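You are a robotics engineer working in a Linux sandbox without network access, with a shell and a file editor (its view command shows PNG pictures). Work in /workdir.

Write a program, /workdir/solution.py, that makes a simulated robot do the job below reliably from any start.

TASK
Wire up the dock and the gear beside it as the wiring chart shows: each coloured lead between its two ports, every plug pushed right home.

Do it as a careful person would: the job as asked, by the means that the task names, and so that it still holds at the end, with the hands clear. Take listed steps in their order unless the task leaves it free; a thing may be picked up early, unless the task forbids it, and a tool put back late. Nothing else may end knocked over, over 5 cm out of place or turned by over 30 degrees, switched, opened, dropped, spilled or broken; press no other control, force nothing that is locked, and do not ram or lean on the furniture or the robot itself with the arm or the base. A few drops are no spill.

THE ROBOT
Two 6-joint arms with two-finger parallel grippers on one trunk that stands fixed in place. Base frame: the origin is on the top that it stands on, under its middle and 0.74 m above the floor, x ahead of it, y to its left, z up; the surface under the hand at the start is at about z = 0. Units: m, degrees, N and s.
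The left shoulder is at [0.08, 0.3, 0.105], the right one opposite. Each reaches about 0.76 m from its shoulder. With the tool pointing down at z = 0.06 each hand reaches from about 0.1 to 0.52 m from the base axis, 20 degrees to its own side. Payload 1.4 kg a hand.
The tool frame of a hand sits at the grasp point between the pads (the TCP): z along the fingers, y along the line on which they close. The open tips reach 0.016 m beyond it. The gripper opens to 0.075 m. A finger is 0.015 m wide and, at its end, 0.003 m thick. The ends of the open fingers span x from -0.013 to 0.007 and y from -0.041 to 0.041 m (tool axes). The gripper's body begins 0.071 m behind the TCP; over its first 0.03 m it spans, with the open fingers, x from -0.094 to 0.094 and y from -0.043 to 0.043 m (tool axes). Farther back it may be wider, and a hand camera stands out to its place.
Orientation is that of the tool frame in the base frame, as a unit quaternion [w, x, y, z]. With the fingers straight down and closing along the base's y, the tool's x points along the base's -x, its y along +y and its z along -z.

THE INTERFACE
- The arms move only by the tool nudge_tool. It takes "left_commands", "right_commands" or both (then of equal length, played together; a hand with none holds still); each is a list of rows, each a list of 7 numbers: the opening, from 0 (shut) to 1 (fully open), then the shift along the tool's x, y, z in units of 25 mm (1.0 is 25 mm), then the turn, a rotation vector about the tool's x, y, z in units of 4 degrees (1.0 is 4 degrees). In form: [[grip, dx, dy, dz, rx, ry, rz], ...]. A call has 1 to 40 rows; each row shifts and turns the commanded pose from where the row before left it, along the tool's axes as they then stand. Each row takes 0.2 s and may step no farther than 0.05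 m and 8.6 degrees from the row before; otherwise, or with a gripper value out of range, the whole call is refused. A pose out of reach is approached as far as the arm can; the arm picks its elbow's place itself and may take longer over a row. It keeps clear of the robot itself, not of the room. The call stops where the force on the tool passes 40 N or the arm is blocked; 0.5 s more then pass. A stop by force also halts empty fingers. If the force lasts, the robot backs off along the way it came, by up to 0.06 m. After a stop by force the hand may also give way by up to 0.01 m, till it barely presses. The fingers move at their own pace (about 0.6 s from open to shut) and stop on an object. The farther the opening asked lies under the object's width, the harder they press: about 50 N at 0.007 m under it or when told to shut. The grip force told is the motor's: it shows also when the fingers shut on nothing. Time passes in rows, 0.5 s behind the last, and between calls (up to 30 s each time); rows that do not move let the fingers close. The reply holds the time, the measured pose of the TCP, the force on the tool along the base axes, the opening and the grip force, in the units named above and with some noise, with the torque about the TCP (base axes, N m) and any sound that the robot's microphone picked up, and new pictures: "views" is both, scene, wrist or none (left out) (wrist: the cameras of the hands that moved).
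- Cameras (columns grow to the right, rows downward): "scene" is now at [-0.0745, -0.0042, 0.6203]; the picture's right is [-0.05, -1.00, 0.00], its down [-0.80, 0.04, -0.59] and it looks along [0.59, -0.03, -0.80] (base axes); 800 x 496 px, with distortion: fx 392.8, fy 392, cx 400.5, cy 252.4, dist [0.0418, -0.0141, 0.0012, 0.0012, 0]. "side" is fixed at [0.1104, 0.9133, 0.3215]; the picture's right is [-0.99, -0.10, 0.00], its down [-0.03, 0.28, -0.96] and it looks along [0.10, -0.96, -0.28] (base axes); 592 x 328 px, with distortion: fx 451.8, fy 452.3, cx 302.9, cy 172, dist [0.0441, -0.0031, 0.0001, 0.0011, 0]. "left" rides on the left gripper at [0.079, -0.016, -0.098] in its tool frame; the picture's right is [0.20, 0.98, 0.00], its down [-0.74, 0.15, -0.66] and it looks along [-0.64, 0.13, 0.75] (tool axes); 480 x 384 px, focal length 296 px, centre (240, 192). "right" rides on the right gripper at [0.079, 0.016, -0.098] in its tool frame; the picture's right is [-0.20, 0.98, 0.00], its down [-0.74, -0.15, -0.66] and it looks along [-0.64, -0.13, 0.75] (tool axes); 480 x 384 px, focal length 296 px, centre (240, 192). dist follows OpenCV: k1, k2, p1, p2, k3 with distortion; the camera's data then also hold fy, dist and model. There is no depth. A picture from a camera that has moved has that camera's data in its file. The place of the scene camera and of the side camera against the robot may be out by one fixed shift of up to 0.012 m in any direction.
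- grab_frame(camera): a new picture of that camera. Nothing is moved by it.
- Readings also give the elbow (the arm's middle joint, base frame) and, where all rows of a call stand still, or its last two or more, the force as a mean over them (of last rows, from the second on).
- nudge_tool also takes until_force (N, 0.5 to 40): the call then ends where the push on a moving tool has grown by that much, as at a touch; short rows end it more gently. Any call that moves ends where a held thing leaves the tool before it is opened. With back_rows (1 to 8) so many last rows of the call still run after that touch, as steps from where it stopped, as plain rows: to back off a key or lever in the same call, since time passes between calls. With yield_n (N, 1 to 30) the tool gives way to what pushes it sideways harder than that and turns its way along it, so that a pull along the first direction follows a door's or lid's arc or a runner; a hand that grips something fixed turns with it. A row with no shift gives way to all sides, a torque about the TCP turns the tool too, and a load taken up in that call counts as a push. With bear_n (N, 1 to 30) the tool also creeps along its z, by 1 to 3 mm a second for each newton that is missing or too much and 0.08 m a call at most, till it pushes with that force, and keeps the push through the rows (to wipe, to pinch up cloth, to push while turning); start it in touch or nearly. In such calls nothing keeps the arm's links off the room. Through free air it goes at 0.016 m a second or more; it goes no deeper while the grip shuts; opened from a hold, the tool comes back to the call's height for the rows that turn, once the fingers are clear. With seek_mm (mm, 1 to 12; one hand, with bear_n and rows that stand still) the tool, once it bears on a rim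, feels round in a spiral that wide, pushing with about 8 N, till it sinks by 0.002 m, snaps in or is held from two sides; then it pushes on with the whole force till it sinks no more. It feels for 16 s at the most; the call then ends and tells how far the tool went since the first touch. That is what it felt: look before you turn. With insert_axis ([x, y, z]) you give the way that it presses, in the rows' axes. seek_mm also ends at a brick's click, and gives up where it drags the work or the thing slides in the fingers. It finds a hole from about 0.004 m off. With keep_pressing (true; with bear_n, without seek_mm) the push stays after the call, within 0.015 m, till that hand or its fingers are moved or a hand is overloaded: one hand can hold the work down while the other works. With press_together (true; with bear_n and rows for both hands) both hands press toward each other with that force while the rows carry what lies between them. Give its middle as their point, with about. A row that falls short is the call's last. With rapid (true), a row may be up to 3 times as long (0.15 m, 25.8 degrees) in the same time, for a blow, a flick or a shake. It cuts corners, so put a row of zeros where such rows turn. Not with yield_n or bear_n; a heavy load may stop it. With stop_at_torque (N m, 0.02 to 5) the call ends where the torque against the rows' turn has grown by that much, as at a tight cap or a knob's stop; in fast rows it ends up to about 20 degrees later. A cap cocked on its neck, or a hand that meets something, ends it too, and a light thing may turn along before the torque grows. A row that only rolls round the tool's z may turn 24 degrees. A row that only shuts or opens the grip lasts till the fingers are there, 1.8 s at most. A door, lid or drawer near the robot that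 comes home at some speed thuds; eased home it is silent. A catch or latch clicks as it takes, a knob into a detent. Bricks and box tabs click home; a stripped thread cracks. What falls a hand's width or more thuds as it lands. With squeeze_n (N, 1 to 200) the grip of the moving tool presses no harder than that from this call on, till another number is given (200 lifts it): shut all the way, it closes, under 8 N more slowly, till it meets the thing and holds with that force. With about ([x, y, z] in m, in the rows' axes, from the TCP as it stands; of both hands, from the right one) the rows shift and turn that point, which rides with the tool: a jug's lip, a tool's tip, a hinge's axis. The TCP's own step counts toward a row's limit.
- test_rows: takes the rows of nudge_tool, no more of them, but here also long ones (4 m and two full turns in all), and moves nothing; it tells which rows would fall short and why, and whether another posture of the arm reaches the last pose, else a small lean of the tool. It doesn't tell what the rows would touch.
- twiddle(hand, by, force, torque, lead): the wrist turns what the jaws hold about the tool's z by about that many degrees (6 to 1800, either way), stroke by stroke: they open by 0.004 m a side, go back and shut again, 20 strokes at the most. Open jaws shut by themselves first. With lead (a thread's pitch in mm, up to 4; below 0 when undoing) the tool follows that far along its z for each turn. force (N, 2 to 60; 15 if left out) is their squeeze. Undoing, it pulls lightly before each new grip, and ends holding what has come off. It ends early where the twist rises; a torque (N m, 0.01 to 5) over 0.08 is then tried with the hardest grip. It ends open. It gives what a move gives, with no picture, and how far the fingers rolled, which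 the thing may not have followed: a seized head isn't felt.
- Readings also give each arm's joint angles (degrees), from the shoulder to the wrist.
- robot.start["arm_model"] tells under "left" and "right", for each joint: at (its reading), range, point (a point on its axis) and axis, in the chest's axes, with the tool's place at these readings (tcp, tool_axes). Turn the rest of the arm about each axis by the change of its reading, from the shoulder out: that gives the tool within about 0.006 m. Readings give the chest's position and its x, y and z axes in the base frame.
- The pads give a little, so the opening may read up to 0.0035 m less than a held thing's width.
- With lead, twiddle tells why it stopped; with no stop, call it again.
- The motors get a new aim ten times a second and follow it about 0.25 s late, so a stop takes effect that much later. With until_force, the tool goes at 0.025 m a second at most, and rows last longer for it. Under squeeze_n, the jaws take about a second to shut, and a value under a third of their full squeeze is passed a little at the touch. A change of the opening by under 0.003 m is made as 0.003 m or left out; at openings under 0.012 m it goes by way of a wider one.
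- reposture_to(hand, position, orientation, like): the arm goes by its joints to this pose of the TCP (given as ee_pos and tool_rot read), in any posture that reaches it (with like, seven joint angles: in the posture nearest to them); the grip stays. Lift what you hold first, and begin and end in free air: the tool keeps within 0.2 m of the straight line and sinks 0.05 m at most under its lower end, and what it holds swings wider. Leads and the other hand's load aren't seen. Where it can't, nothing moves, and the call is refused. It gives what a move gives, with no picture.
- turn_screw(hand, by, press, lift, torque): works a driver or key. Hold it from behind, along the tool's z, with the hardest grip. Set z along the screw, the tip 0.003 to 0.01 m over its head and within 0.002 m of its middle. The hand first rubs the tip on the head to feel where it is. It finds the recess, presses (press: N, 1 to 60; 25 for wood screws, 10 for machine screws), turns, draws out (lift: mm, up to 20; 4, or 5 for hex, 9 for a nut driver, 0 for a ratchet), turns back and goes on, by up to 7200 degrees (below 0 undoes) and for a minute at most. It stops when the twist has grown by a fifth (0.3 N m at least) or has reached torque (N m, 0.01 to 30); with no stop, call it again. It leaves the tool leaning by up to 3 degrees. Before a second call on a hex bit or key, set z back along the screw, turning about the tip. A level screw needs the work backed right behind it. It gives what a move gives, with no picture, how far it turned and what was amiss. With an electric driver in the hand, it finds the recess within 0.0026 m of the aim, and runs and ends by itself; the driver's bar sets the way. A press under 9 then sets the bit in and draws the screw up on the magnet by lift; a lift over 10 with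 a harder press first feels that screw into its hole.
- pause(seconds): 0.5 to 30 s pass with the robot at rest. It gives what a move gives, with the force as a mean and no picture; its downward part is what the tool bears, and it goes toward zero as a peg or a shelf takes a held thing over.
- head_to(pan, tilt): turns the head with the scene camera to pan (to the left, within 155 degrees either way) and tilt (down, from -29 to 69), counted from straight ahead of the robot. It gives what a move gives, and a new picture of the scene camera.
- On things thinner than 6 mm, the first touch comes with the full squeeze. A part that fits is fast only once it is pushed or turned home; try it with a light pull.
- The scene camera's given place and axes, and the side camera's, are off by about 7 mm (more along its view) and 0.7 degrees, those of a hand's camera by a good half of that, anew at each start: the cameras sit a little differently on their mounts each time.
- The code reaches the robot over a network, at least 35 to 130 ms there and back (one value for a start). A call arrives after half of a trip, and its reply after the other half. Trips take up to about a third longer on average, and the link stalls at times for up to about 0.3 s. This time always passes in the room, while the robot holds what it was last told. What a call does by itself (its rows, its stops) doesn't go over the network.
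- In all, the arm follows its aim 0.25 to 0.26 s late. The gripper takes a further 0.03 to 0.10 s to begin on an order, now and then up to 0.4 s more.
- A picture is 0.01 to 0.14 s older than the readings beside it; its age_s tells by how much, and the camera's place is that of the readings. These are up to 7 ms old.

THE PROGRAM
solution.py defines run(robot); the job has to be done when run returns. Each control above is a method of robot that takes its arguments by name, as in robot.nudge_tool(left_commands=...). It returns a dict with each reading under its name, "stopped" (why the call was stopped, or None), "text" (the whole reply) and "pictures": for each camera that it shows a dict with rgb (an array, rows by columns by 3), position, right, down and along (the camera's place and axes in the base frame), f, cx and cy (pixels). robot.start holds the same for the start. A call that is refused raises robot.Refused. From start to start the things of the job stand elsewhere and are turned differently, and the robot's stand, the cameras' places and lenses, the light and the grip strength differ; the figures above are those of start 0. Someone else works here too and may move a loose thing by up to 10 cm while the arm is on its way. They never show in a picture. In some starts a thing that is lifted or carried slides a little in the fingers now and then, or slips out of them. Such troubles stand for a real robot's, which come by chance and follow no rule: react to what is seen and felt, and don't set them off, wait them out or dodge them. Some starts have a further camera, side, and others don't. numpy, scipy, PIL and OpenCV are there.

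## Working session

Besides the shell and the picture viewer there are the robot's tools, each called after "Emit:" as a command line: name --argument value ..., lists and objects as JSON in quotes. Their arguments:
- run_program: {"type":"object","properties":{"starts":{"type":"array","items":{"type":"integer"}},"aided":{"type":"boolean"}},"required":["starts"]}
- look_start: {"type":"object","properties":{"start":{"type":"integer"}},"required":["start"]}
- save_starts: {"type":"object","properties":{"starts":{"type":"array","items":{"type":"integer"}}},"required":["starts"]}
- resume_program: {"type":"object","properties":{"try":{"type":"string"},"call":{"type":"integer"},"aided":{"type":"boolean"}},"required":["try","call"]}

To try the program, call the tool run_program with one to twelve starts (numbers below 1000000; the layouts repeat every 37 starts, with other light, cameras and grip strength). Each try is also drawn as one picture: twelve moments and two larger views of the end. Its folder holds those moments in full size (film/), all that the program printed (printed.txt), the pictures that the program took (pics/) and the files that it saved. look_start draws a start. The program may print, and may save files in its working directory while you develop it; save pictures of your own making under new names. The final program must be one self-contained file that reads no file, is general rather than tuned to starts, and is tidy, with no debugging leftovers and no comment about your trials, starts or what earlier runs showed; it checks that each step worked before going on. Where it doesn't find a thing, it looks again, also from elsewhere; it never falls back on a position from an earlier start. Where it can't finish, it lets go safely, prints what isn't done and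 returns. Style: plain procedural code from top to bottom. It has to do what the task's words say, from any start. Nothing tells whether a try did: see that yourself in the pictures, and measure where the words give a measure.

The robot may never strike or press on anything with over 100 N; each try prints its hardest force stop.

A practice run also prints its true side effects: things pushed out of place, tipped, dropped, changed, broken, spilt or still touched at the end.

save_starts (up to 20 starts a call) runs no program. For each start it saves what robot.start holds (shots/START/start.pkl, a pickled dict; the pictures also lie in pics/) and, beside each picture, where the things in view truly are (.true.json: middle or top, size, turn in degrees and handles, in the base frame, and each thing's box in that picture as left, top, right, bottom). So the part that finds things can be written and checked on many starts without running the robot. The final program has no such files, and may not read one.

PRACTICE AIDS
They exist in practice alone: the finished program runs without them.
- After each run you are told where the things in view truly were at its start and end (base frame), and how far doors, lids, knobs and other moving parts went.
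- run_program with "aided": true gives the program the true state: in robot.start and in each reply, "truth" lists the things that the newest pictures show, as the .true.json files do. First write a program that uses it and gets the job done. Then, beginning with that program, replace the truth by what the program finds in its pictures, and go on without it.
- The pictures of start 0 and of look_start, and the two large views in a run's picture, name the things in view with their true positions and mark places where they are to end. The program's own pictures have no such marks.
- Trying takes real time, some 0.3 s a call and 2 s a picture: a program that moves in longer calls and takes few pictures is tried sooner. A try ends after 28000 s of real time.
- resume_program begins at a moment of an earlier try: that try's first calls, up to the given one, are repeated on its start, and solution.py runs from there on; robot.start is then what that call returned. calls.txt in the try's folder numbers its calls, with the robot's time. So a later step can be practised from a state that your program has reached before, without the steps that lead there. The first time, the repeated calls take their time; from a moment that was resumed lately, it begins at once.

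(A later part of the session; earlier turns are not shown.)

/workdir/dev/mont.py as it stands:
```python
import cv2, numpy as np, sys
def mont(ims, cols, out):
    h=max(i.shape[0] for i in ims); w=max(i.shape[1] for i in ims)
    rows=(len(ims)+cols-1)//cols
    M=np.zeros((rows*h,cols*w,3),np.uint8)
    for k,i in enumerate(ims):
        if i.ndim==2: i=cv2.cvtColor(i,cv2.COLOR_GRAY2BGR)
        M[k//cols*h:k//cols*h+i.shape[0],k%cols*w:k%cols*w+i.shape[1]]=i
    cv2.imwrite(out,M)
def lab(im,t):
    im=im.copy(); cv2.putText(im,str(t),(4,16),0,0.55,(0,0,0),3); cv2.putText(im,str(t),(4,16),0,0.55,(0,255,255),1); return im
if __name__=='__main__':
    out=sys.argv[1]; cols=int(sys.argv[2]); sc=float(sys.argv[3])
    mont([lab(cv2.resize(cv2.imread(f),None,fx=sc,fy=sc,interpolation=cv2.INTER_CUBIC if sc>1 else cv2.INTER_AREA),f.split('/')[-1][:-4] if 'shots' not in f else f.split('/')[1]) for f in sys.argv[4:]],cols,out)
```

View /workdir/v/a.png

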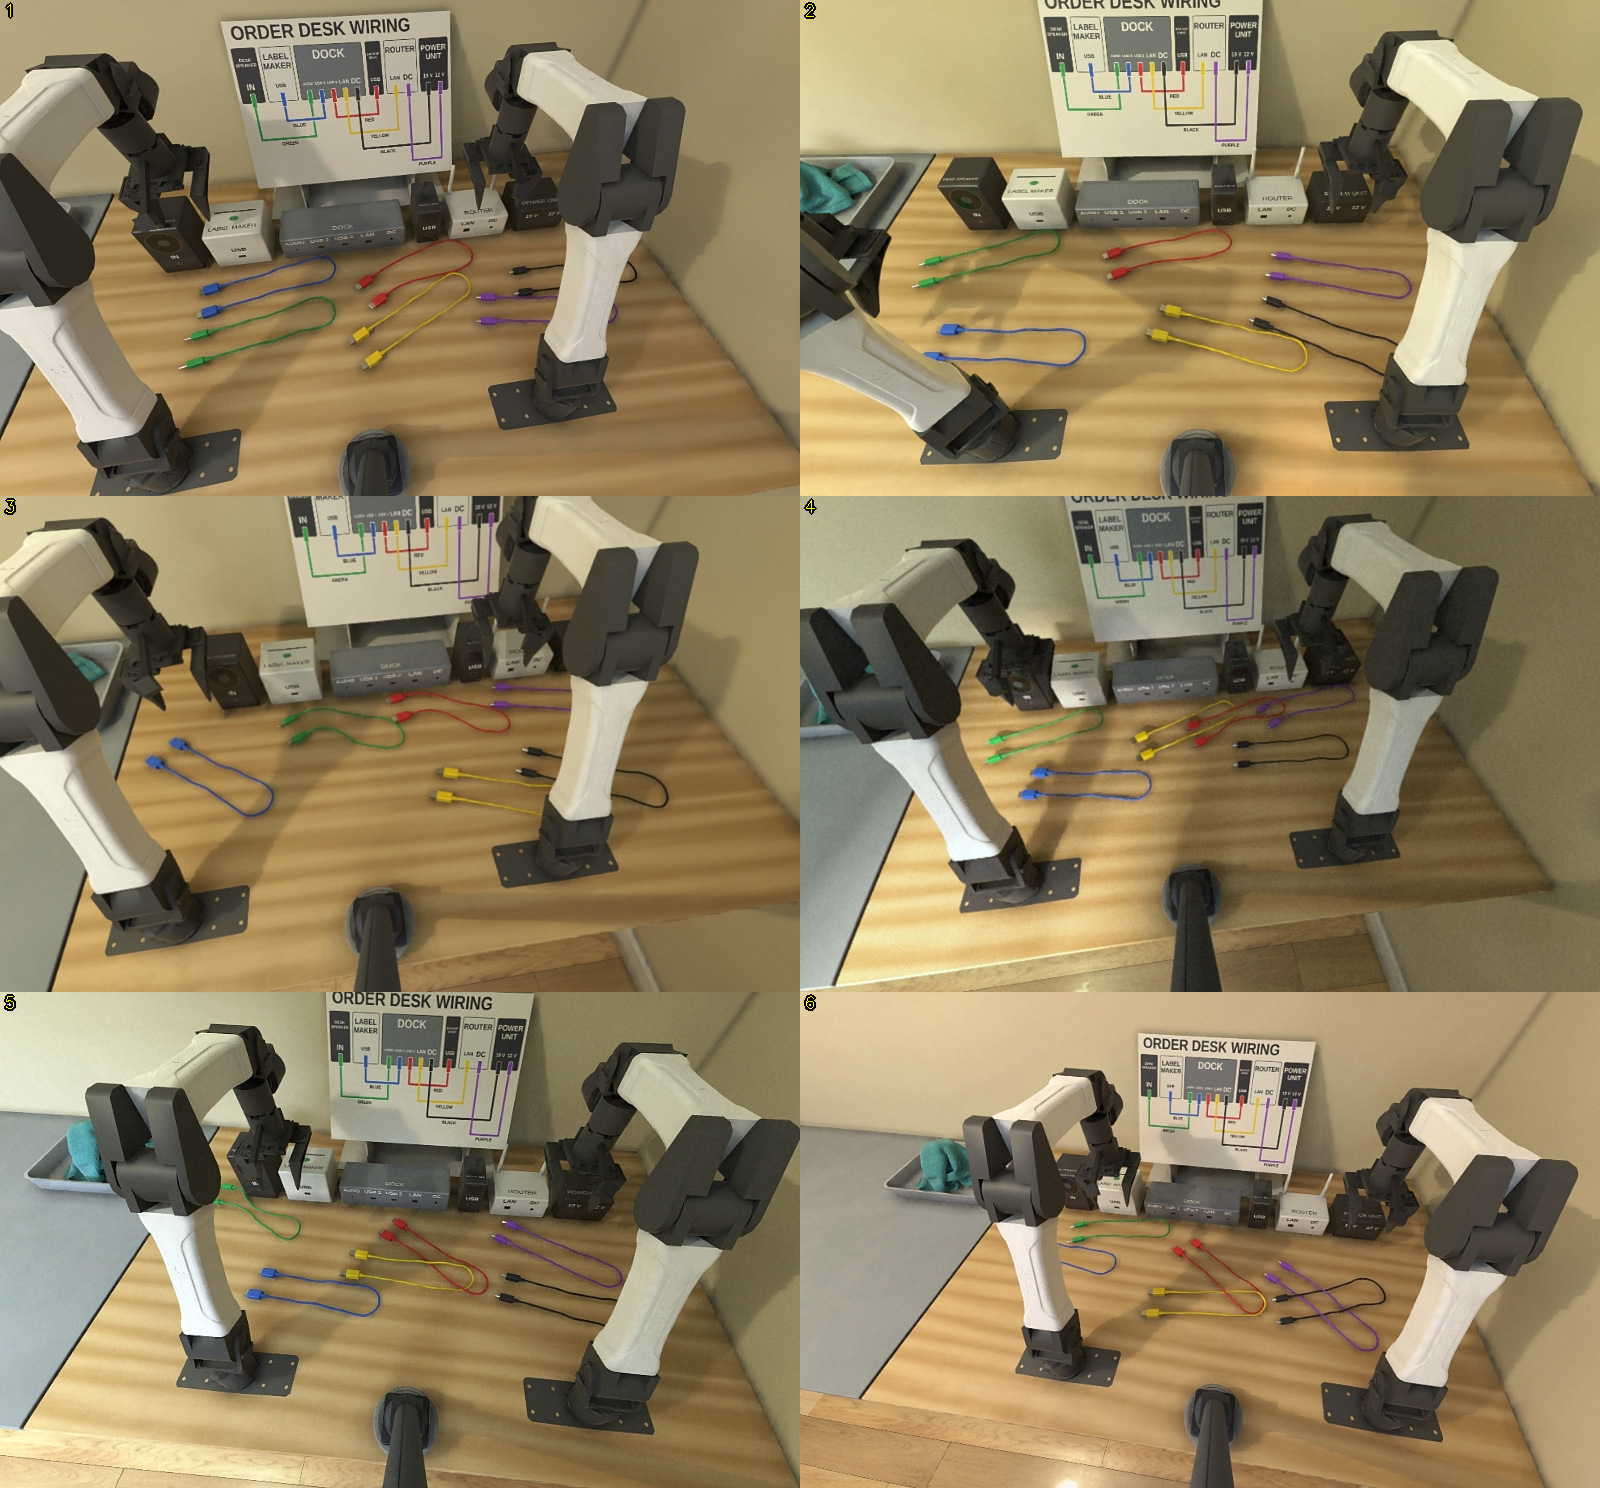

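View /workdir/v/b.png

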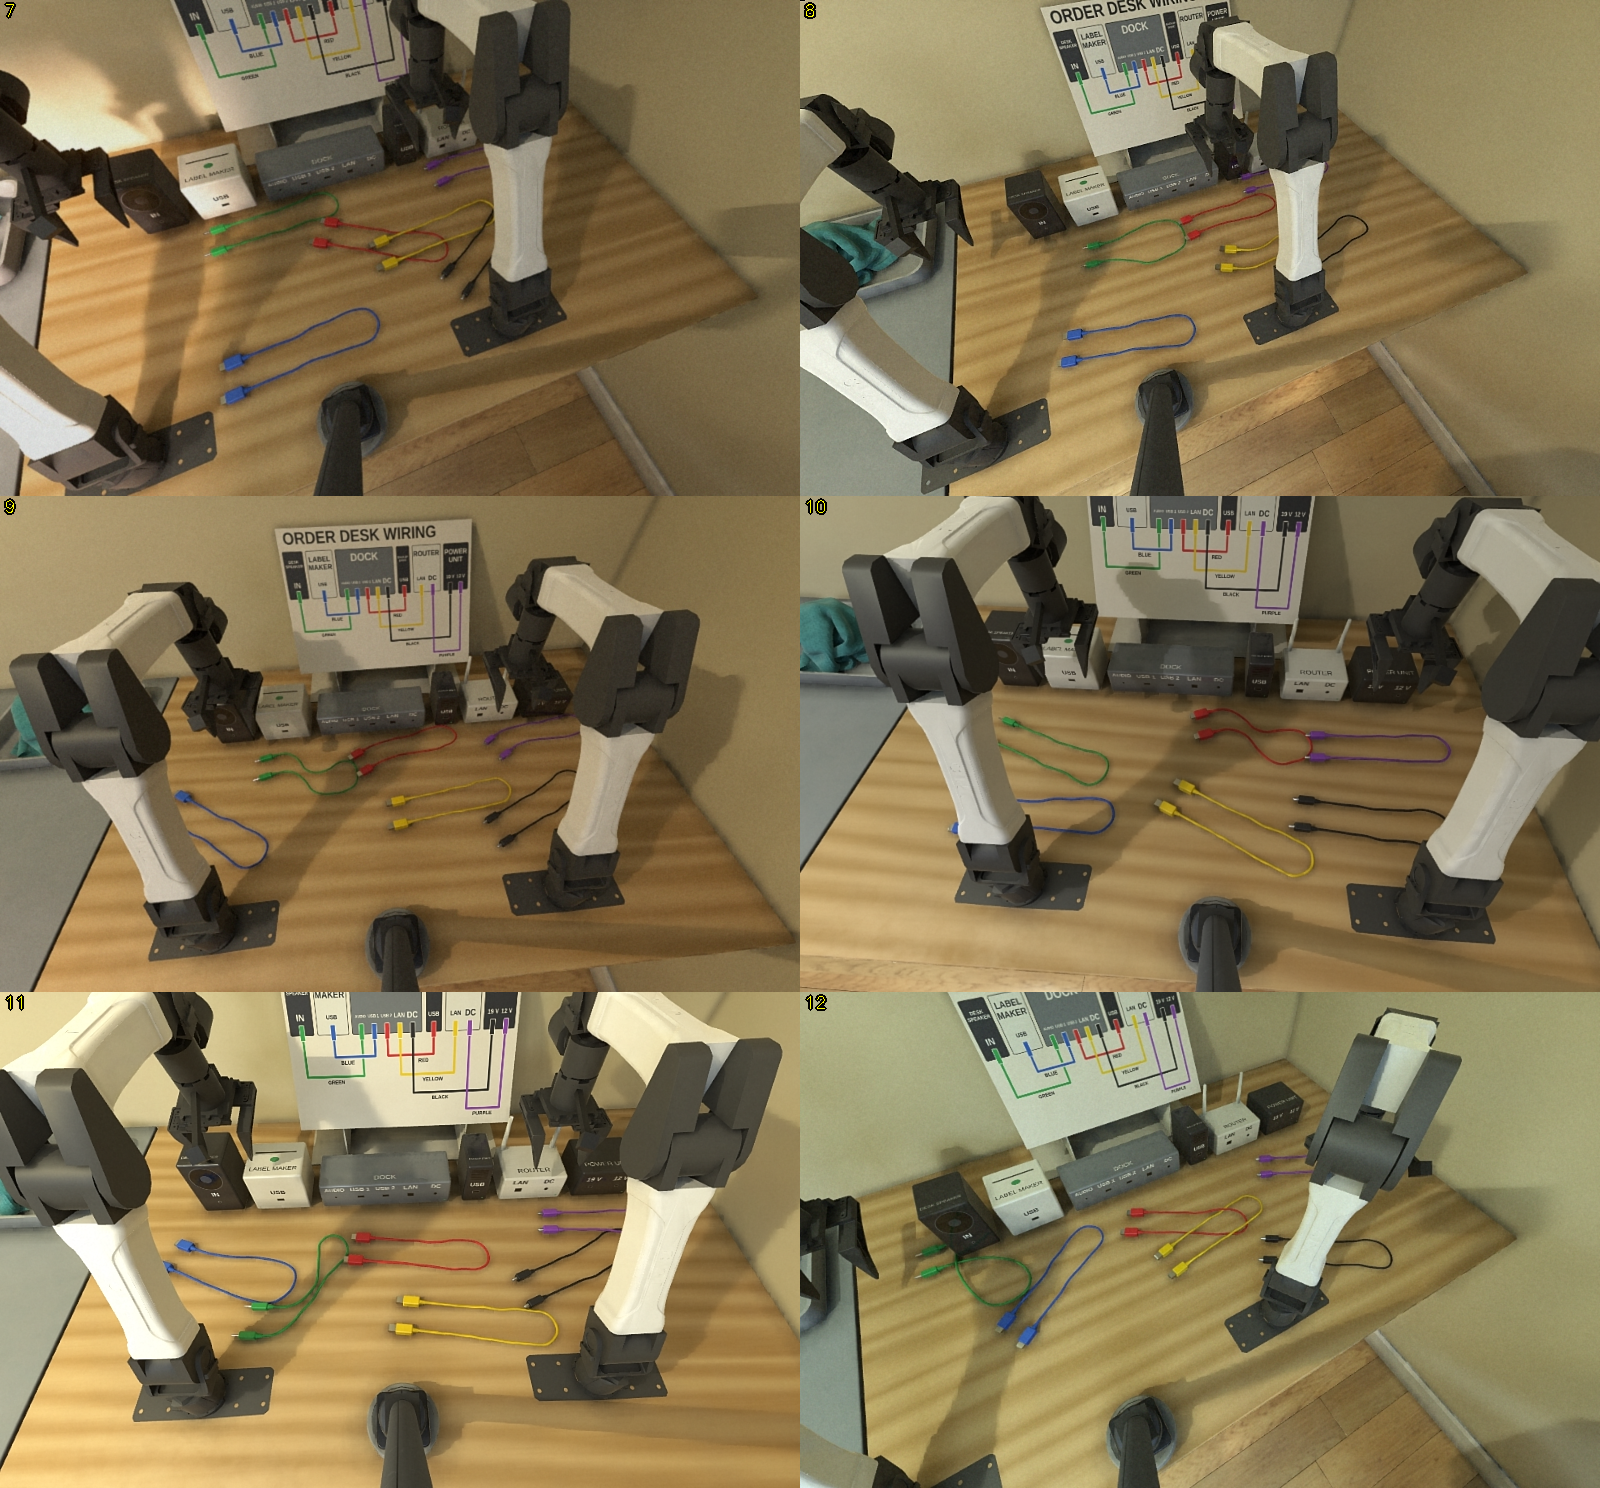

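```bash
cd /workdir; python3 dev/mont.py v/a.png 3 0.7 shots/{13,14,15,16,17,18,19,20,21,22,23,24}/pics/000_scene.png; python3 dev/mont.py v/b.png 3 0.7 shots/{25,26,27,28,29,30,31,32,33,34,35,36}/pics/000_scene.png
python3 - <<'E'
import json,glob,collections,pickle
for s in range(37):
    t=json.load(open(f'shots/{s}/pics/000_scene.true.json'))['things']
    st=pickle.load(open(f'shots/{s}/start.pkl','rb'))
    print(s, st['left_ee_pos'],st['right_ee_pos'], st['head pan, tilt'], list(st['pictures']), st['pictures']['scene']['position'].round(2), st['pictures']['scene']['f'], st['pictures']['left']['f'], st['chest position'])
    print('    ',' '.join(f"{x['name'][:3]}({x['centre'][0]:.2f},{x['centre'][1]:.2f},{x['centre'][2]*1000:.0f},y{x.get('yaw'):.0f},t{x.get('tilt')})" for x in t if 'plug' in x['name']))
E
```

```text
0 [0.4002, 0.2962, 0.1212] [0.3996, -0.2969, 0.1307] [-2.8, 53.5] ['scene', 'right', 'left', 'side'] [-0.07 -0.    0.62] 392.8 296.1 [-0.0002, 0.0001, 0.105]
     gre(0.34,0.39,6,y33,t90) gre(0.39,0.41,6,y33,t90) blu(0.21,0.38,6,y9,t90) blu(0.27,0.38,6,y9,t90) red(0.40,0.07,6,y24,t90) red(0.46,0.08,6,y24,t90) yel(0.20,0.11,7,y1,t90) yel(0.26,0.11,7,y1,t90) bla(0.23,-0.21,7,y18,t90) bla(0.29,-0.21,7,y24,t89)
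1 [0.4294, 0.2907, 0.1465] [0.3998, -0.2966, 0.1307] [-9.2, 52.3] ['scene', 'right', 'left', 'side'] [-0.07 -0.01  0.62] 360.7 296.1 [0.0001, 0.0, 0.105]
     gre(0.21,0.29,6,y11,t90) gre(0.27,0.29,6,y11,t90) blu(0.31,0.28,6,y14,t90) blu(0.36,0.28,6,y14,t90) red(0.29,-0.04,6,y34,t90) red(0.33,-0.02,6,y34,t90) yel(0.17,-0.01,7,y29,t90) yel(0.22,0.00,7,y29,t90) bla(0.26,-0.33,7,y0,t90) bla(0.31,-0.34,7,y1,t90)
2 [0.2061, 0.5152, 0.13] [0.3993, -0.297, 0.1308] [-1.7, 53.2] ['scene', 'right', 'left', 'side'] [-0.07 -0.    0.62] 371.2 296.1 [0.0001, -0.0001, 0.105]
     gre(0.34,0.52,6,y20,t90) gre(0.39,0.53,6,y20,t90) blu(0.18,0.44,6,y-3,t90) blu(0.23,0.43,6,y-3,t90) red(0.35,0.15,6,y25,t90) red(0.40,0.16,6,y25,t90) yel(0.21,0.06,7,y-16,t90) yel(0.26,0.04,7,y-16,t90) bla(0.23,-0.12,7,y-25,t90) bla(0.27,-0.15,7,y-25,t90)
3 [0.3993, 0.2968, 0.1222] [0.3999, -0.2972, 0.1304] [-8.2, 57.5] ['scene', 'right', 'left', 'side'] [-0.08 -0.01  0.61] 364.7 296.1 [0.0001, 0.0001, 0.1051]
     gre(0.37,0.12,6,y30,t90) gre(0.42,0.14,6,y30,t90) blu(0.35,0.39,6,y-35,t90) blu(0.39,0.36,6,y-35,t90) red(0.39,-0.10,6,y15,t90) red(0.45,-0.09,6,y15,t90) yel(0.20,-0.14,7,y-18,t90) yel(0.24,-0.16,7,y-18,t90) bla(0.22,-0.31,7,y-24,t90) bla(0.27,-0.34,7,y-24,t90)
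4 [0.3994, 0.2963, 0.1226] [0.3993, -0.297, 0.1306] [-6.2, 57.6] ['scene', 'right', 'left', 'side'] [-0.08 -0.01  0.61] 305.5 296.1 [-0.0, -0.0, 0.105]
     gre(0.33,0.41,6,y19,t90) gre(0.39,0.42,6,y19,t90) blu(0.24,0.32,6,y-7,t90) blu(0.29,0.30,6,y-7,t90) red(0.33,-0.06,6,y24,t90) red(0.38,-0.04,6,y24,t90) yel(0.30,0.07,7,y23,t90) yel(0.36,0.09,7,y23,t90) bla(0.26,-0.14,7,y0,t90) bla(0.31,-0.15,7,y0,t90)
5 [0.3998, 0.2967, 0.1332] [0.3998, -0.2969, 0.1309] [4.7, 54.8] ['scene', 'right', 'left', 'side'] [-0.08  0.01  0.62] 337.9 296.1 [-0.0, -0.0, 0.1049]
     gre(0.44,0.50,6,y-3,t90) gre(0.49,0.49,6,y-3,t90) blu(0.21,0.32,6,y-4,t90) blu(0.26,0.31,6,y-4,t90) red(0.38,0.07,6,y-28,t90) red(0.41,0.04,6,y-35,t90) yel(0.27,0.13,7,y-2,t90) yel(0.32,0.12,7,y-6,t90) bla(0.24,-0.19,7,y-11,t90) bla(0.29,-0.20,7,y-11,t90)
6 [0.3994, 0.2961, 0.1313] [0.3993, -0.2972, 0.1307] [8.9, 53.3] ['scene', 'right', 'left', 'side'] [-0.08  0.01  0.62] 303.2 296.1 [-0.0001, 0.0, 0.1051]
     gre(0.36,0.40,6,y26,t90) gre(0.41,0.42,6,y26,t90) blu(0.30,0.53,6,y-5,t90) blu(0.35,0.52,6,y-5,t90) red(0.36,0.13,6,y-33,t90) red(0.39,0.09,6,y-35,t90) yel(0.18,0.16,7,y9,t90) yel(0.24,0.15,7,y8,t90) bla(0.21,-0.14,7,y18,t90) bla(0.26,-0.13,7,y20,t89)
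7 [0.3997, 0.2962, 0.124] [0.3994, -0.2965, 0.1305] [-20.2, 58.8] ['scene', 'right', 'left', 'side'] [-0.09 -0.03  0.61] 363.9 296.1 [-0.0, 0.0, 0.1051]
     gre(0.38,0.16,6,y4,t90) gre(0.43,0.16,6,y4,t90) blu(0.10,0.16,6,y4,t90) blu(0.15,0.16,6,y4,t90) red(0.33,-0.03,6,y-30,t90) red(0.37,-0.06,6,y-30,t90) yel(0.24,-0.14,7,y5,t90) yel(0.29,-0.14,7,y6,t90) bla(0.14,-0.26,7,y33,t90) bla(0.18,-0.24,7,y29,t90)
8 [0.3998, 0.2969, 0.1308] [0.3993, -0.2968, 0.1307] [-22.6, 56.5] ['scene', 'right', 'left', 'side'] [-0.08 -0.03  0.62] 302.6 296.1 [0.0, -0.0, 0.1049]
     gre(0.34,0.07,6,y-6,t90) gre(0.39,0.06,6,y-6,t90) blu(0.14,0.15,6,y-12,t90) blu(0.19,0.13,6,y-12,t90) red(0.33,-0.18,6,y9,t90) red(0.38,-0.18,6,y9,t90) yel(0.21,-0.22,7,y-27,t90) yel(0.26,-0.25,7,y-27,t90) pur(0.41,-0.39,7,y-4,t90) pur(0.46,-0.40,7,y-3,t90)
9 [0.3994, 0.2965, 0.1247] [0.3991, -0.2966, 0.1308] [-6.0, 52.0] ['scene', 'right', 'left', 'side'] [-0.07 -0.01  0.62] 330.0 296.1 [-0.0, -0.0, 0.1051]
     gre(0.36,0.26,6,y15,t90) gre(0.41,0.27,6,y15,t90) blu(0.29,0.46,6,y-33,t90) blu(0.33,0.43,6,y-33,t90) red(0.35,0.04,6,y31,t90) red(0.40,0.06,6,y31,t90) yel(0.21,-0.03,7,y9,t90) yel(0.26,-0.03,7,y9,t90) bla(0.15,-0.23,7,y25,t90) bla(0.20,-0.21,7,y25,t90)
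10 [0.4, 0.2963, 0.1302] [0.3999, -0.297, 0.1308] [3.3, 56.2] ['scene', 'right', 'left', 'side'] [-0.08  0.    0.62] 383.8 296.1 [-0.0001, -0.0001, 0.1049]
     gre(0.32,0.46,6,y-20,t90) gre(0.37,0.43,6,y-20,t90) blu(0.14,0.43,6,y4,t90) blu(0.19,0.43,6,y4,t90) red(0.36,0.04,6,y22,t90) red(0.41,0.05,6,y22,t90) yel(0.20,0.09,7,y-25,t90) yel(0.24,0.06,7,y-25,t90) bla(0.18,-0.14,7,y-3,t90) bla(0.23,-0.15,7,y-3,t90)
11 [0.4293, 0.2905, 0.1454] [0.4001, -0.2968, 0.1307] [-2.7, 57.1] ['scene', 'right', 'left', 'side'] [-0.08 -0.    0.62] 386.5 296.1 [0.0001, 0.0, 0.1051]
     gre(0.15,0.25,6,y-4,t90) gre(0.20,0.24,6,y-4,t90) blu(0.29,0.43,6,y-23,t90) blu(0.33,0.40,6,y-23,t90) red(0.28,0.07,6,y-6,t90) red(0.34,0.06,6,y-6,t90) yel(0.14,-0.01,7,y-8,t90) yel(0.20,-0.02,7,y-8,t90) bla(0.18,-0.24,7,y23,t90) bla(0.24,-0.23,7,y22,t90)
12 [0.3993, 0.2968, 0.1283] [0.1569, -0.5372, 0.131] [-29.7, 56.8] ['scene', 'right', 'left', 'side'] [-0.09 -0.04  0.62] 352.0 296.1 [-0.0001, 0.0, 0.1049]
     gre(0.46,0.24,6,y0,t90) gre(0.51,0.23,6,y0,t90) blu(0.24,0.11,6,y37,t90) blu(0.29,0.14,6,y37,t90) red(0.36,-0.14,6,y-30,t90) red(0.40,-0.17,6,y-27,t90) yel(0.23,-0.18,7,y12,t90) yel(0.28,-0.18,7,y14,t89) bla(0.16,-0.35,7,y-32,t90) bla(0.20,-0.39,7,y-32,t90)
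13 [0.397, 0.2963, 0.1313] [0.3994, -0.2965, 0.1307] [22.0, 54.1] ['scene', 'right', 'left', 'side'] [-0.08  0.03  0.62] 316.3 296.1 [0.0001, -0.0002, 0.1048]
     gre(0.39,0.52,6,y-27,t90) gre(0.43,0.49,6,y-27,t90) blu(0.13,0.46,6,y6,t90) blu(0.18,0.46,6,y6,t90) red(0.32,0.17,6,y20,t90) red(0.37,0.18,6,y20,t90) yel(0.19,0.21,7,y4,t90) yel(0.24,0.21,7,y4,t90) bla(0.23,-0.04,7,y-28,t90) bla(0.27,-0.07,7,y-28,t90)
14 [0.3994, 0.2963, 0.13] [0.1572, -0.5371, 0.1309] [-23.5, 56.5] ['scene', 'right', 'left', 'side'] [-0.09 -0.03  0.62] 338.1 296.1 [0.0, -0.0, 0.105]
     gre(0.32,0.15,6,y8,t90) gre(0.38,0.15,6,y8,t90) blu(0.20,0.13,6,y-33,t90) blu(0.24,0.09,6,y-33,t90) red(0.37,-0.26,6,y-11,t90) red(0.42,-0.26,6,y-15,t90) yel(0.25,-0.19,7,y6,t90) yel(0.30,-0.20,7,y4,t90) bla(0.14,-0.37,7,y-4,t90) bla(0.20,-0.38,7,y-4,t90)
15 [0.3994, 0.2961, 0.1319] [0.3995, -0.2972, 0.1309] [-5.8, 53.7] ['scene', 'right', 'left', 'side'] [-0.08 -0.01  0.62] 387.5 296.1 [0.0001, 0.0001, 0.1051]
     gre(0.38,0.29,6,y32,t90) gre(0.42,0.32,6,y32,t90) blu(0.34,0.39,6,y2,t90) blu(0.39,0.38,6,y2,t90) red(0.37,-0.02,6,y-30,t90) red(0.41,-0.05,6,y-30,t90) yel(0.21,-0.04,7,y-15,t90) yel(0.26,-0.06,7,y-15,t90) bla(0.16,-0.19,7,y-6,t90) bla(0.21,-0.20,7,y-6,t90)
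16 [0.3998, 0.2964, 0.1149] [0.3993, -0.2965, 0.1308] [14.0, 62.1] ['scene', 'right', 'left', 'side'] [-0.09  0.02  0.61] 327.2 296.1 [-0.0001, -0.0002, 0.1051]
     gre(0.38,0.60,6,y25,t90) gre(0.43,0.61,6,y25,t90) blu(0.15,0.47,6,y13,t90) blu(0.20,0.47,6,y13,t90) red(0.35,0.21,6,y-18,t90) red(0.40,0.18,6,y-18,t90) yel(0.25,0.21,7,y-37,t90) yel(0.29,0.18,7,y-37,t90) bla(0.31,-0.12,7,y0,t90) bla(0.36,-0.13,7,y0,t90)
17 [0.3996, 0.2961, 0.1302] [0.3998, -0.2967, 0.1304] [-8.9, 56.8] ['scene', 'right', 'left', 'side'] [-0.08 -0.01  0.62] 405.7 296.1 [-0.0, 0.0, 0.1048]
     gre(0.36,0.24,6,y-7,t90) gre(0.41,0.23,6,y-7,t90) blu(0.36,0.34,6,y2,t90) blu(0.41,0.34,6,y2,t90) red(0.38,0.07,6,y-4,t89) red(0.43,0.06,6,y-5,t90) yel(0.22,-0.03,7,y-8,t90) yel(0.27,-0.04,7,y-8,t90) bla(0.22,-0.26,7,y-36,t90) bla(0.26,-0.30,7,y-36,t90)
18 [0.3994, 0.2967, 0.1303] [0.3998, -0.2967, 0.1308] [-19.6, 61.8] ['scene', 'right', 'left', 'side'] [-0.09 -0.02  0.61] 393.7 296.1 [0.0, 0.0001, 0.105]
     gre(0.40,0.30,6,y-38,t90) gre(0.44,0.26,6,y-38,t90) blu(0.15,0.25,6,y-6,t90) blu(0.20,0.23,6,y-6,t90) red(0.40,-0.03,6,y27,t90) red(0.45,-0.01,6,y26,t90) yel(0.20,-0.04,7,y-16,t90) yel(0.25,-0.06,7,y-16,t90) bla(0.14,-0.27,7,y-10,t90) bla(0.19,-0.29,7,y-10,t90)
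19 [0.3995, 0.2966, 0.1349] [0.3995, -0.2968, 0.1308] [6.5, 50.2] ['scene', 'right', 'left', 'side'] [-0.07  0.01  0.63] 349.1 296.1 [0.0001, 0.0001, 0.105]
     gre(0.34,0.48,6,y-26,t90) gre(0.39,0.45,6,y-30,t90) red(0.36,0.07,6,y-4,t90) red(0.41,0.06,6,y-4,t90) yel(0.21,0.19,7,y-22,t90) yel(0.25,0.16,7,y-22,t90) bla(0.15,-0.06,7,y10,t90) bla(0.20,-0.06,7,y10,t90) pur(0.40,-0.19,7,y25,t90) pur(0.45,-0.18,7,y25,t90)
20 [0.4278, 0.293, 0.1452] [0.3999, -0.2966, 0.1307] [-18.2, 55.2] ['scene', 'right', 'left', 'side'] [-0.08 -0.03  0.62] 317.4 296.1 [-0.0001, -0.0001, 0.105]
     gre(0.28,0.17,6,y-21,t90) gre(0.32,0.13,6,y-26,t90) blu(0.26,0.26,6,y-12,t90) blu(0.30,0.23,6,y-9,t90) red(0.32,-0.06,6,y-21,t90) red(0.36,-0.08,6,y-21,t90) yel(0.17,-0.13,7,y1,t90) yel(0.23,-0.14,7,y-3,t90) pur(0.31,-0.40,7,y20,t90) pur(0.36,-0.39,7,y20,t90)
21 [0.3994, 0.2972, 0.1251] [0.3994, -0.2962, 0.1307] [-15.8, 49.0] ['scene', 'right', 'left', 'side'] [-0.07 -0.02  0.63] 398.7 296.1 [-0.0001, -0.0, 0.1051]
     gre(0.33,0.31,6,y87,t88) gre(0.33,0.37,6,y49,t90) blu(0.20,0.07,6,y8,t90) blu(0.25,0.07,6,y8,t90) red(0.35,-0.28,6,y25,t90) red(0.40,-0.27,6,y25,t90) yel(0.20,-0.17,7,y11,t90) yel(0.26,-0.17,7,y11,t90) bla(0.15,-0.38,7,y-20,t90) bla(0.20,-0.41,7,y-20,t90)
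22 [0.3996, 0.2966, 0.1305] [0.3991, -0.2968, 0.1308] [-28.7, 62.1] ['scene', 'right', 'left', 'side'] [-0.1  -0.04  0.61] 322.7 296.1 [-0.0, 0.0, 0.105]
     gre(0.38,0.24,6,y-20,t90) gre(0.43,0.22,6,y-20,t90) blu(0.16,0.23,6,y-19,t90) blu(0.21,0.20,6,y-19,t90) red(0.34,-0.08,6,y-15,t90) red(0.38,-0.11,6,y-27,t90) yel(0.22,-0.03,7,y-6,t90) yel(0.27,-0.05,7,y-8,t90) bla(0.16,-0.31,7,y-26,t90) bla(0.20,-0.34,7,y-26,t90)
23 [0.3991, 0.2964, 0.1237] [0.3995, -0.2967, 0.1306] [-2.2, 57.4] ['scene', 'right', 'left', 'side'] [-0.08 -0.    0.61] 388.5 296.1 [-0.0, 0.0001, 0.105]
     gre(0.34,0.39,6,y-12,t90) gre(0.39,0.37,6,y-12,t90) blu(0.24,0.46,6,y1,t90) blu(0.30,0.45,6,y1,t90) red(0.35,-0.02,6,y2,t90) red(0.40,-0.02,6,y2,t90) yel(0.26,0.12,7,y-31,t90) yel(0.30,0.09,7,y-31,t90) bla(0.25,-0.26,7,y-10,t90) bla(0.29,-0.27,7,y-11,t89)
24 [0.3993, 0.2962, 0.1304] [0.3997, -0.2968, 0.1307] [-6.5, 60.9] ['scene', 'right', 'left', 'side'] [-0.08 -0.01  0.61] 304.0 296.1 [-0.0, -0.0001, 0.1049]
     gre(0.39,0.46,6,y-32,t90) gre(0.43,0.43,6,y-32,t90) blu(0.23,0.46,6,y-27,t90) blu(0.28,0.43,6,y-27,t90) red(0.35,0.18,6,y-3,t90) red(0.40,0.17,6,y-3,t90) yel(0.24,0.11,7,y2,t90) yel(0.29,0.10,7,y2,t90) bla(0.14,-0.10,7,y7,t90) bla(0.20,-0.10,7,y7,t90)
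25 [0.2216, 0.5048, 0.1336] [0.3987, -0.297, 0.1307] [11.4, 55.2] ['scene', 'right', 'left', 'side'] [-0.08  0.02  0.62] 303.1 296.1 [0.0001, -0.0, 0.1051]
     gre(0.35,0.45,6,y16,t90) gre(0.40,0.46,6,y16,t90) blu(0.22,0.43,6,y4,t90) red(0.33,0.05,6,y-11,t90) red(0.38,0.03,6,y-11,t90) yel(0.19,0.11,7,y-10,t90) yel(0.24,0.10,7,y-9,t90) bla(0.14,-0.03,7,y-7,t90) bla(0.19,-0.05,7,y12,t89) pur(0.36,-0.18,7,y18,t90)
26 [0.3997, 0.2967, 0.1303] [0.3991, -0.2966, 0.131] [-12.0, 52.1] ['scene', 'right', 'left', 'side'] [-0.07 -0.02  0.62] 303.4 296.1 [0.0002, 0.0001, 0.1049]
     gre(0.37,0.18,6,y-29,t89) gre(0.42,0.15,6,y-25,t90) blu(0.27,0.25,6,y6,t90) blu(0.32,0.25,6,y5,t90) red(0.38,-0.17,6,y31,t90) red(0.43,-0.14,6,y31,t90) yel(0.24,-0.17,7,y-9,t90) yel(0.29,-0.19,7,y-9,t90) bla(0.15,-0.33,7,y-24,t90) bla(0.19,-0.35,7,y-24,t90)
27 [0.3994, 0.2964, 0.1244] [0.3999, -0.2969, 0.1305] [-17.4, 52.3] ['scene', 'right', 'left', 'side'] [-0.08 -0.03  0.62] 303.1 296.1 [0.0, 0.0001, 0.105]
     gre(0.33,0.26,6,y17,t90) gre(0.39,0.26,6,y17,t90) blu(0.15,0.25,6,y-4,t90) blu(0.20,0.24,6,y-4,t90) red(0.36,-0.07,6,y30,t90) red(0.41,-0.05,6,y30,t90) yel(0.24,0.04,7,y9,t90) yel(0.29,0.04,7,y9,t90) bla(0.36,-0.15,7,y2,t90) bla(0.41,-0.15,7,y2,t90)
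28 [0.3996, 0.2959, 0.1231] [0.3996, -0.2977, 0.1307] [22.8, 58.4] ['scene', 'right', 'left', 'side'] [-0.09  0.03  0.61] 376.3 296.1 [-0.0001, -0.0002, 0.1049]
     gre(0.36,0.54,6,y-1,t90) gre(0.41,0.53,6,y-1,t90) blu(0.16,0.47,6,y22,t90) blu(0.21,0.49,6,y22,t90) red(0.36,0.20,6,y-1,t90) red(0.41,0.20,6,y-1,t90) yel(0.25,0.20,7,y-19,t90) yel(0.30,0.17,7,y-19,t90) bla(0.36,0.08,7,y-12,t89) bla(0.41,0.06,7,y-14,t90)
29 [0.1951, 0.6226, 0.1183] [0.3989, -0.2982, 0.1308] [19.2, 62.6] ['scene', 'right', 'left', 'side'] [-0.09  0.02  0.61] 327.6 296.1 [-0.0, 0.0, 0.1052]
     gre(0.43,0.59,6,y33,t90) gre(0.48,0.63,6,y40,t90) blu(0.17,0.44,6,y39,t90) blu(0.21,0.47,6,y39,t90) red(0.34,0.24,6,y-23,t90) red(0.38,0.21,6,y-23,t90) yel(0.20,0.18,7,y9,t90) yel(0.25,0.20,7,y15,t90) bla(0.24,-0.03,7,y-21,t90) bla(0.28,-0.06,7,y-20,t90)
30 [0.3996, 0.2966, 0.1304] [0.3996, -0.297, 0.1309] [-14.9, 60.0] ['scene', 'right', 'left', 'side'] [-0.09 -0.02  0.61] 337.4 296.1 [-0.0001, -0.0001, 0.1051]
     gre(0.40,0.31,6,y-24,t90) gre(0.44,0.28,6,y-24,t90) blu(0.11,0.14,6,y-11,t90) blu(0.16,0.12,6,y-11,t90) red(0.33,-0.02,6,y16,t90) red(0.38,-0.01,6,y16,t90) yel(0.22,-0.08,7,y24,t90) yel(0.28,-0.06,7,y24,t90) bla(0.20,-0.22,7,y-1,t90) bla(0.25,-0.23,7,y-1,t90)
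31 [0.2306, 0.4985, 0.1094] [0.3992, -0.2966, 0.1306] [-4.3, 49.7] ['scene', 'right', 'left', 'side'] [-0.07 -0.01  0.63] 332.5 296.1 [0.0, -0.0001, 0.1049]
     gre(0.42,0.50,6,y-10,t90) gre(0.47,0.49,6,y-10,t90) blu(0.26,0.49,6,y-25,t90) blu(0.30,0.47,6,y-25,t90) red(0.36,0.12,6,y-31,t90) red(0.40,0.09,6,y-31,t90) yel(0.22,0.11,7,y-15,t90) yel(0.26,0.09,7,y-15,t90) bla(0.17,-0.18,7,y1,t90) bla(0.22,-0.19,7,y1,t90)
32 [0.3995, 0.2967, 0.1383] [0.3966, -0.297, 0.1318] [15.9, 52.2] ['scene', 'right', 'left', 'side'] [-0.08  0.02  0.62] 302.6 296.1 [-0.0001, -0.0, 0.105]
     gre(0.34,0.61,6,y-37,t90) gre(0.37,0.58,6,y-37,t90) blu(0.16,0.45,6,y6,t90) blu(0.22,0.45,6,y6,t90) red(0.38,0.27,6,y-16,t89) red(0.43,0.24,6,y-15,t90) yel(0.25,0.26,7,y20,t90) yel(0.32,0.27,7,y31,t90) bla(0.13,0.05,7,y-4,t90) bla(0.18,0.04,7,y-4,t90)
33 [0.3991, 0.2965, 0.1327] [0.3984, -0.2968, 0.1319] [-24.4, 53.3] ['scene', 'right', 'left', 'side'] [-0.08 -0.04  0.62] 412.5 296.1 [0.0, 0.0002, 0.105]
     gre(0.43,0.24,6,y10,t90) gre(0.48,0.25,6,y10,t90) blu(0.22,0.06,6,y0,t90) blu(0.27,0.05,6,y0,t90) red(0.39,-0.24,6,y-14,t90) red(0.43,-0.26,6,y-14,t90) yel(0.21,-0.21,7,y-27,t90) yel(0.25,-0.24,7,y-27,t90) bla(0.16,-0.33,7,y-26,t90) bla(0.20,-0.36,7,y-26,t90)
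34 [0.3997, 0.2967, 0.118] [0.3992, -0.2969, 0.1306] [5.1, 46.4] ['scene', 'right', 'left', 'side'] [-0.07  0.01  0.63] 411.8 296.1 [-0.0001, 0.0001, 0.1051]
     gre(0.40,0.43,6,y-21,t89) gre(0.45,0.41,6,y-18,t90) blu(0.29,0.44,6,y21,t90) blu(0.34,0.46,6,y25,t90) red(0.39,0.05,6,y39,t90) red(0.43,0.08,6,y39,t90) yel(0.30,-0.03,7,y-6,t90) yel(0.35,-0.04,7,y-6,t90) bla(0.36,-0.36,7,y12,t90) bla(0.42,-0.36,7,y12,t90)
35 [0.3996, 0.2963, 0.1195] [0.3994, -0.2965, 0.1314] [11.0, 58.7] ['scene', 'right', 'left', 'side'] [-0.08  0.02  0.61] 338.9 296.1 [0.0001, -0.0, 0.1048]
     gre(0.33,0.63,6,y-32,t90) gre(0.36,0.60,6,y-32,t90) blu(0.23,0.58,6,y-22,t90) blu(0.27,0.56,6,y-22,t90) red(0.39,0.24,6,y-6,t90) red(0.44,0.22,6,y-6,t90) yel(0.20,0.23,7,y-29,t90) yel(0.24,0.20,7,y-29,t90) bla(0.13,0.08,7,y-25,t89) bla(0.17,0.05,7,y-24,t90)
36 [0.3997, 0.2968, 0.1304] [0.4, -0.2971, 0.1307] [-2.8, 56.8] ['scene', 'right', 'left', 'side'] [-0.08 -0.    0.62] 355.4 296.1 [-0.0001, 0.0001, 0.105]
     gre(0.43,0.43,6,y-1,t90) gre(0.48,0.42,6,y-2,t90) blu(0.35,0.33,6,y2,t90) blu(0.40,0.33,6,y2,t90) red(0.39,0.05,6,y-23,t90) red(0.43,0.02,6,y-23,t90) yel(0.20,0.08,7,y-14,t90) yel(0.24,0.06,7,y-14,t90) bla(0.15,-0.19,7,y-1,t90) bla(0.21,-0.20,7,y-1,t90)
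```

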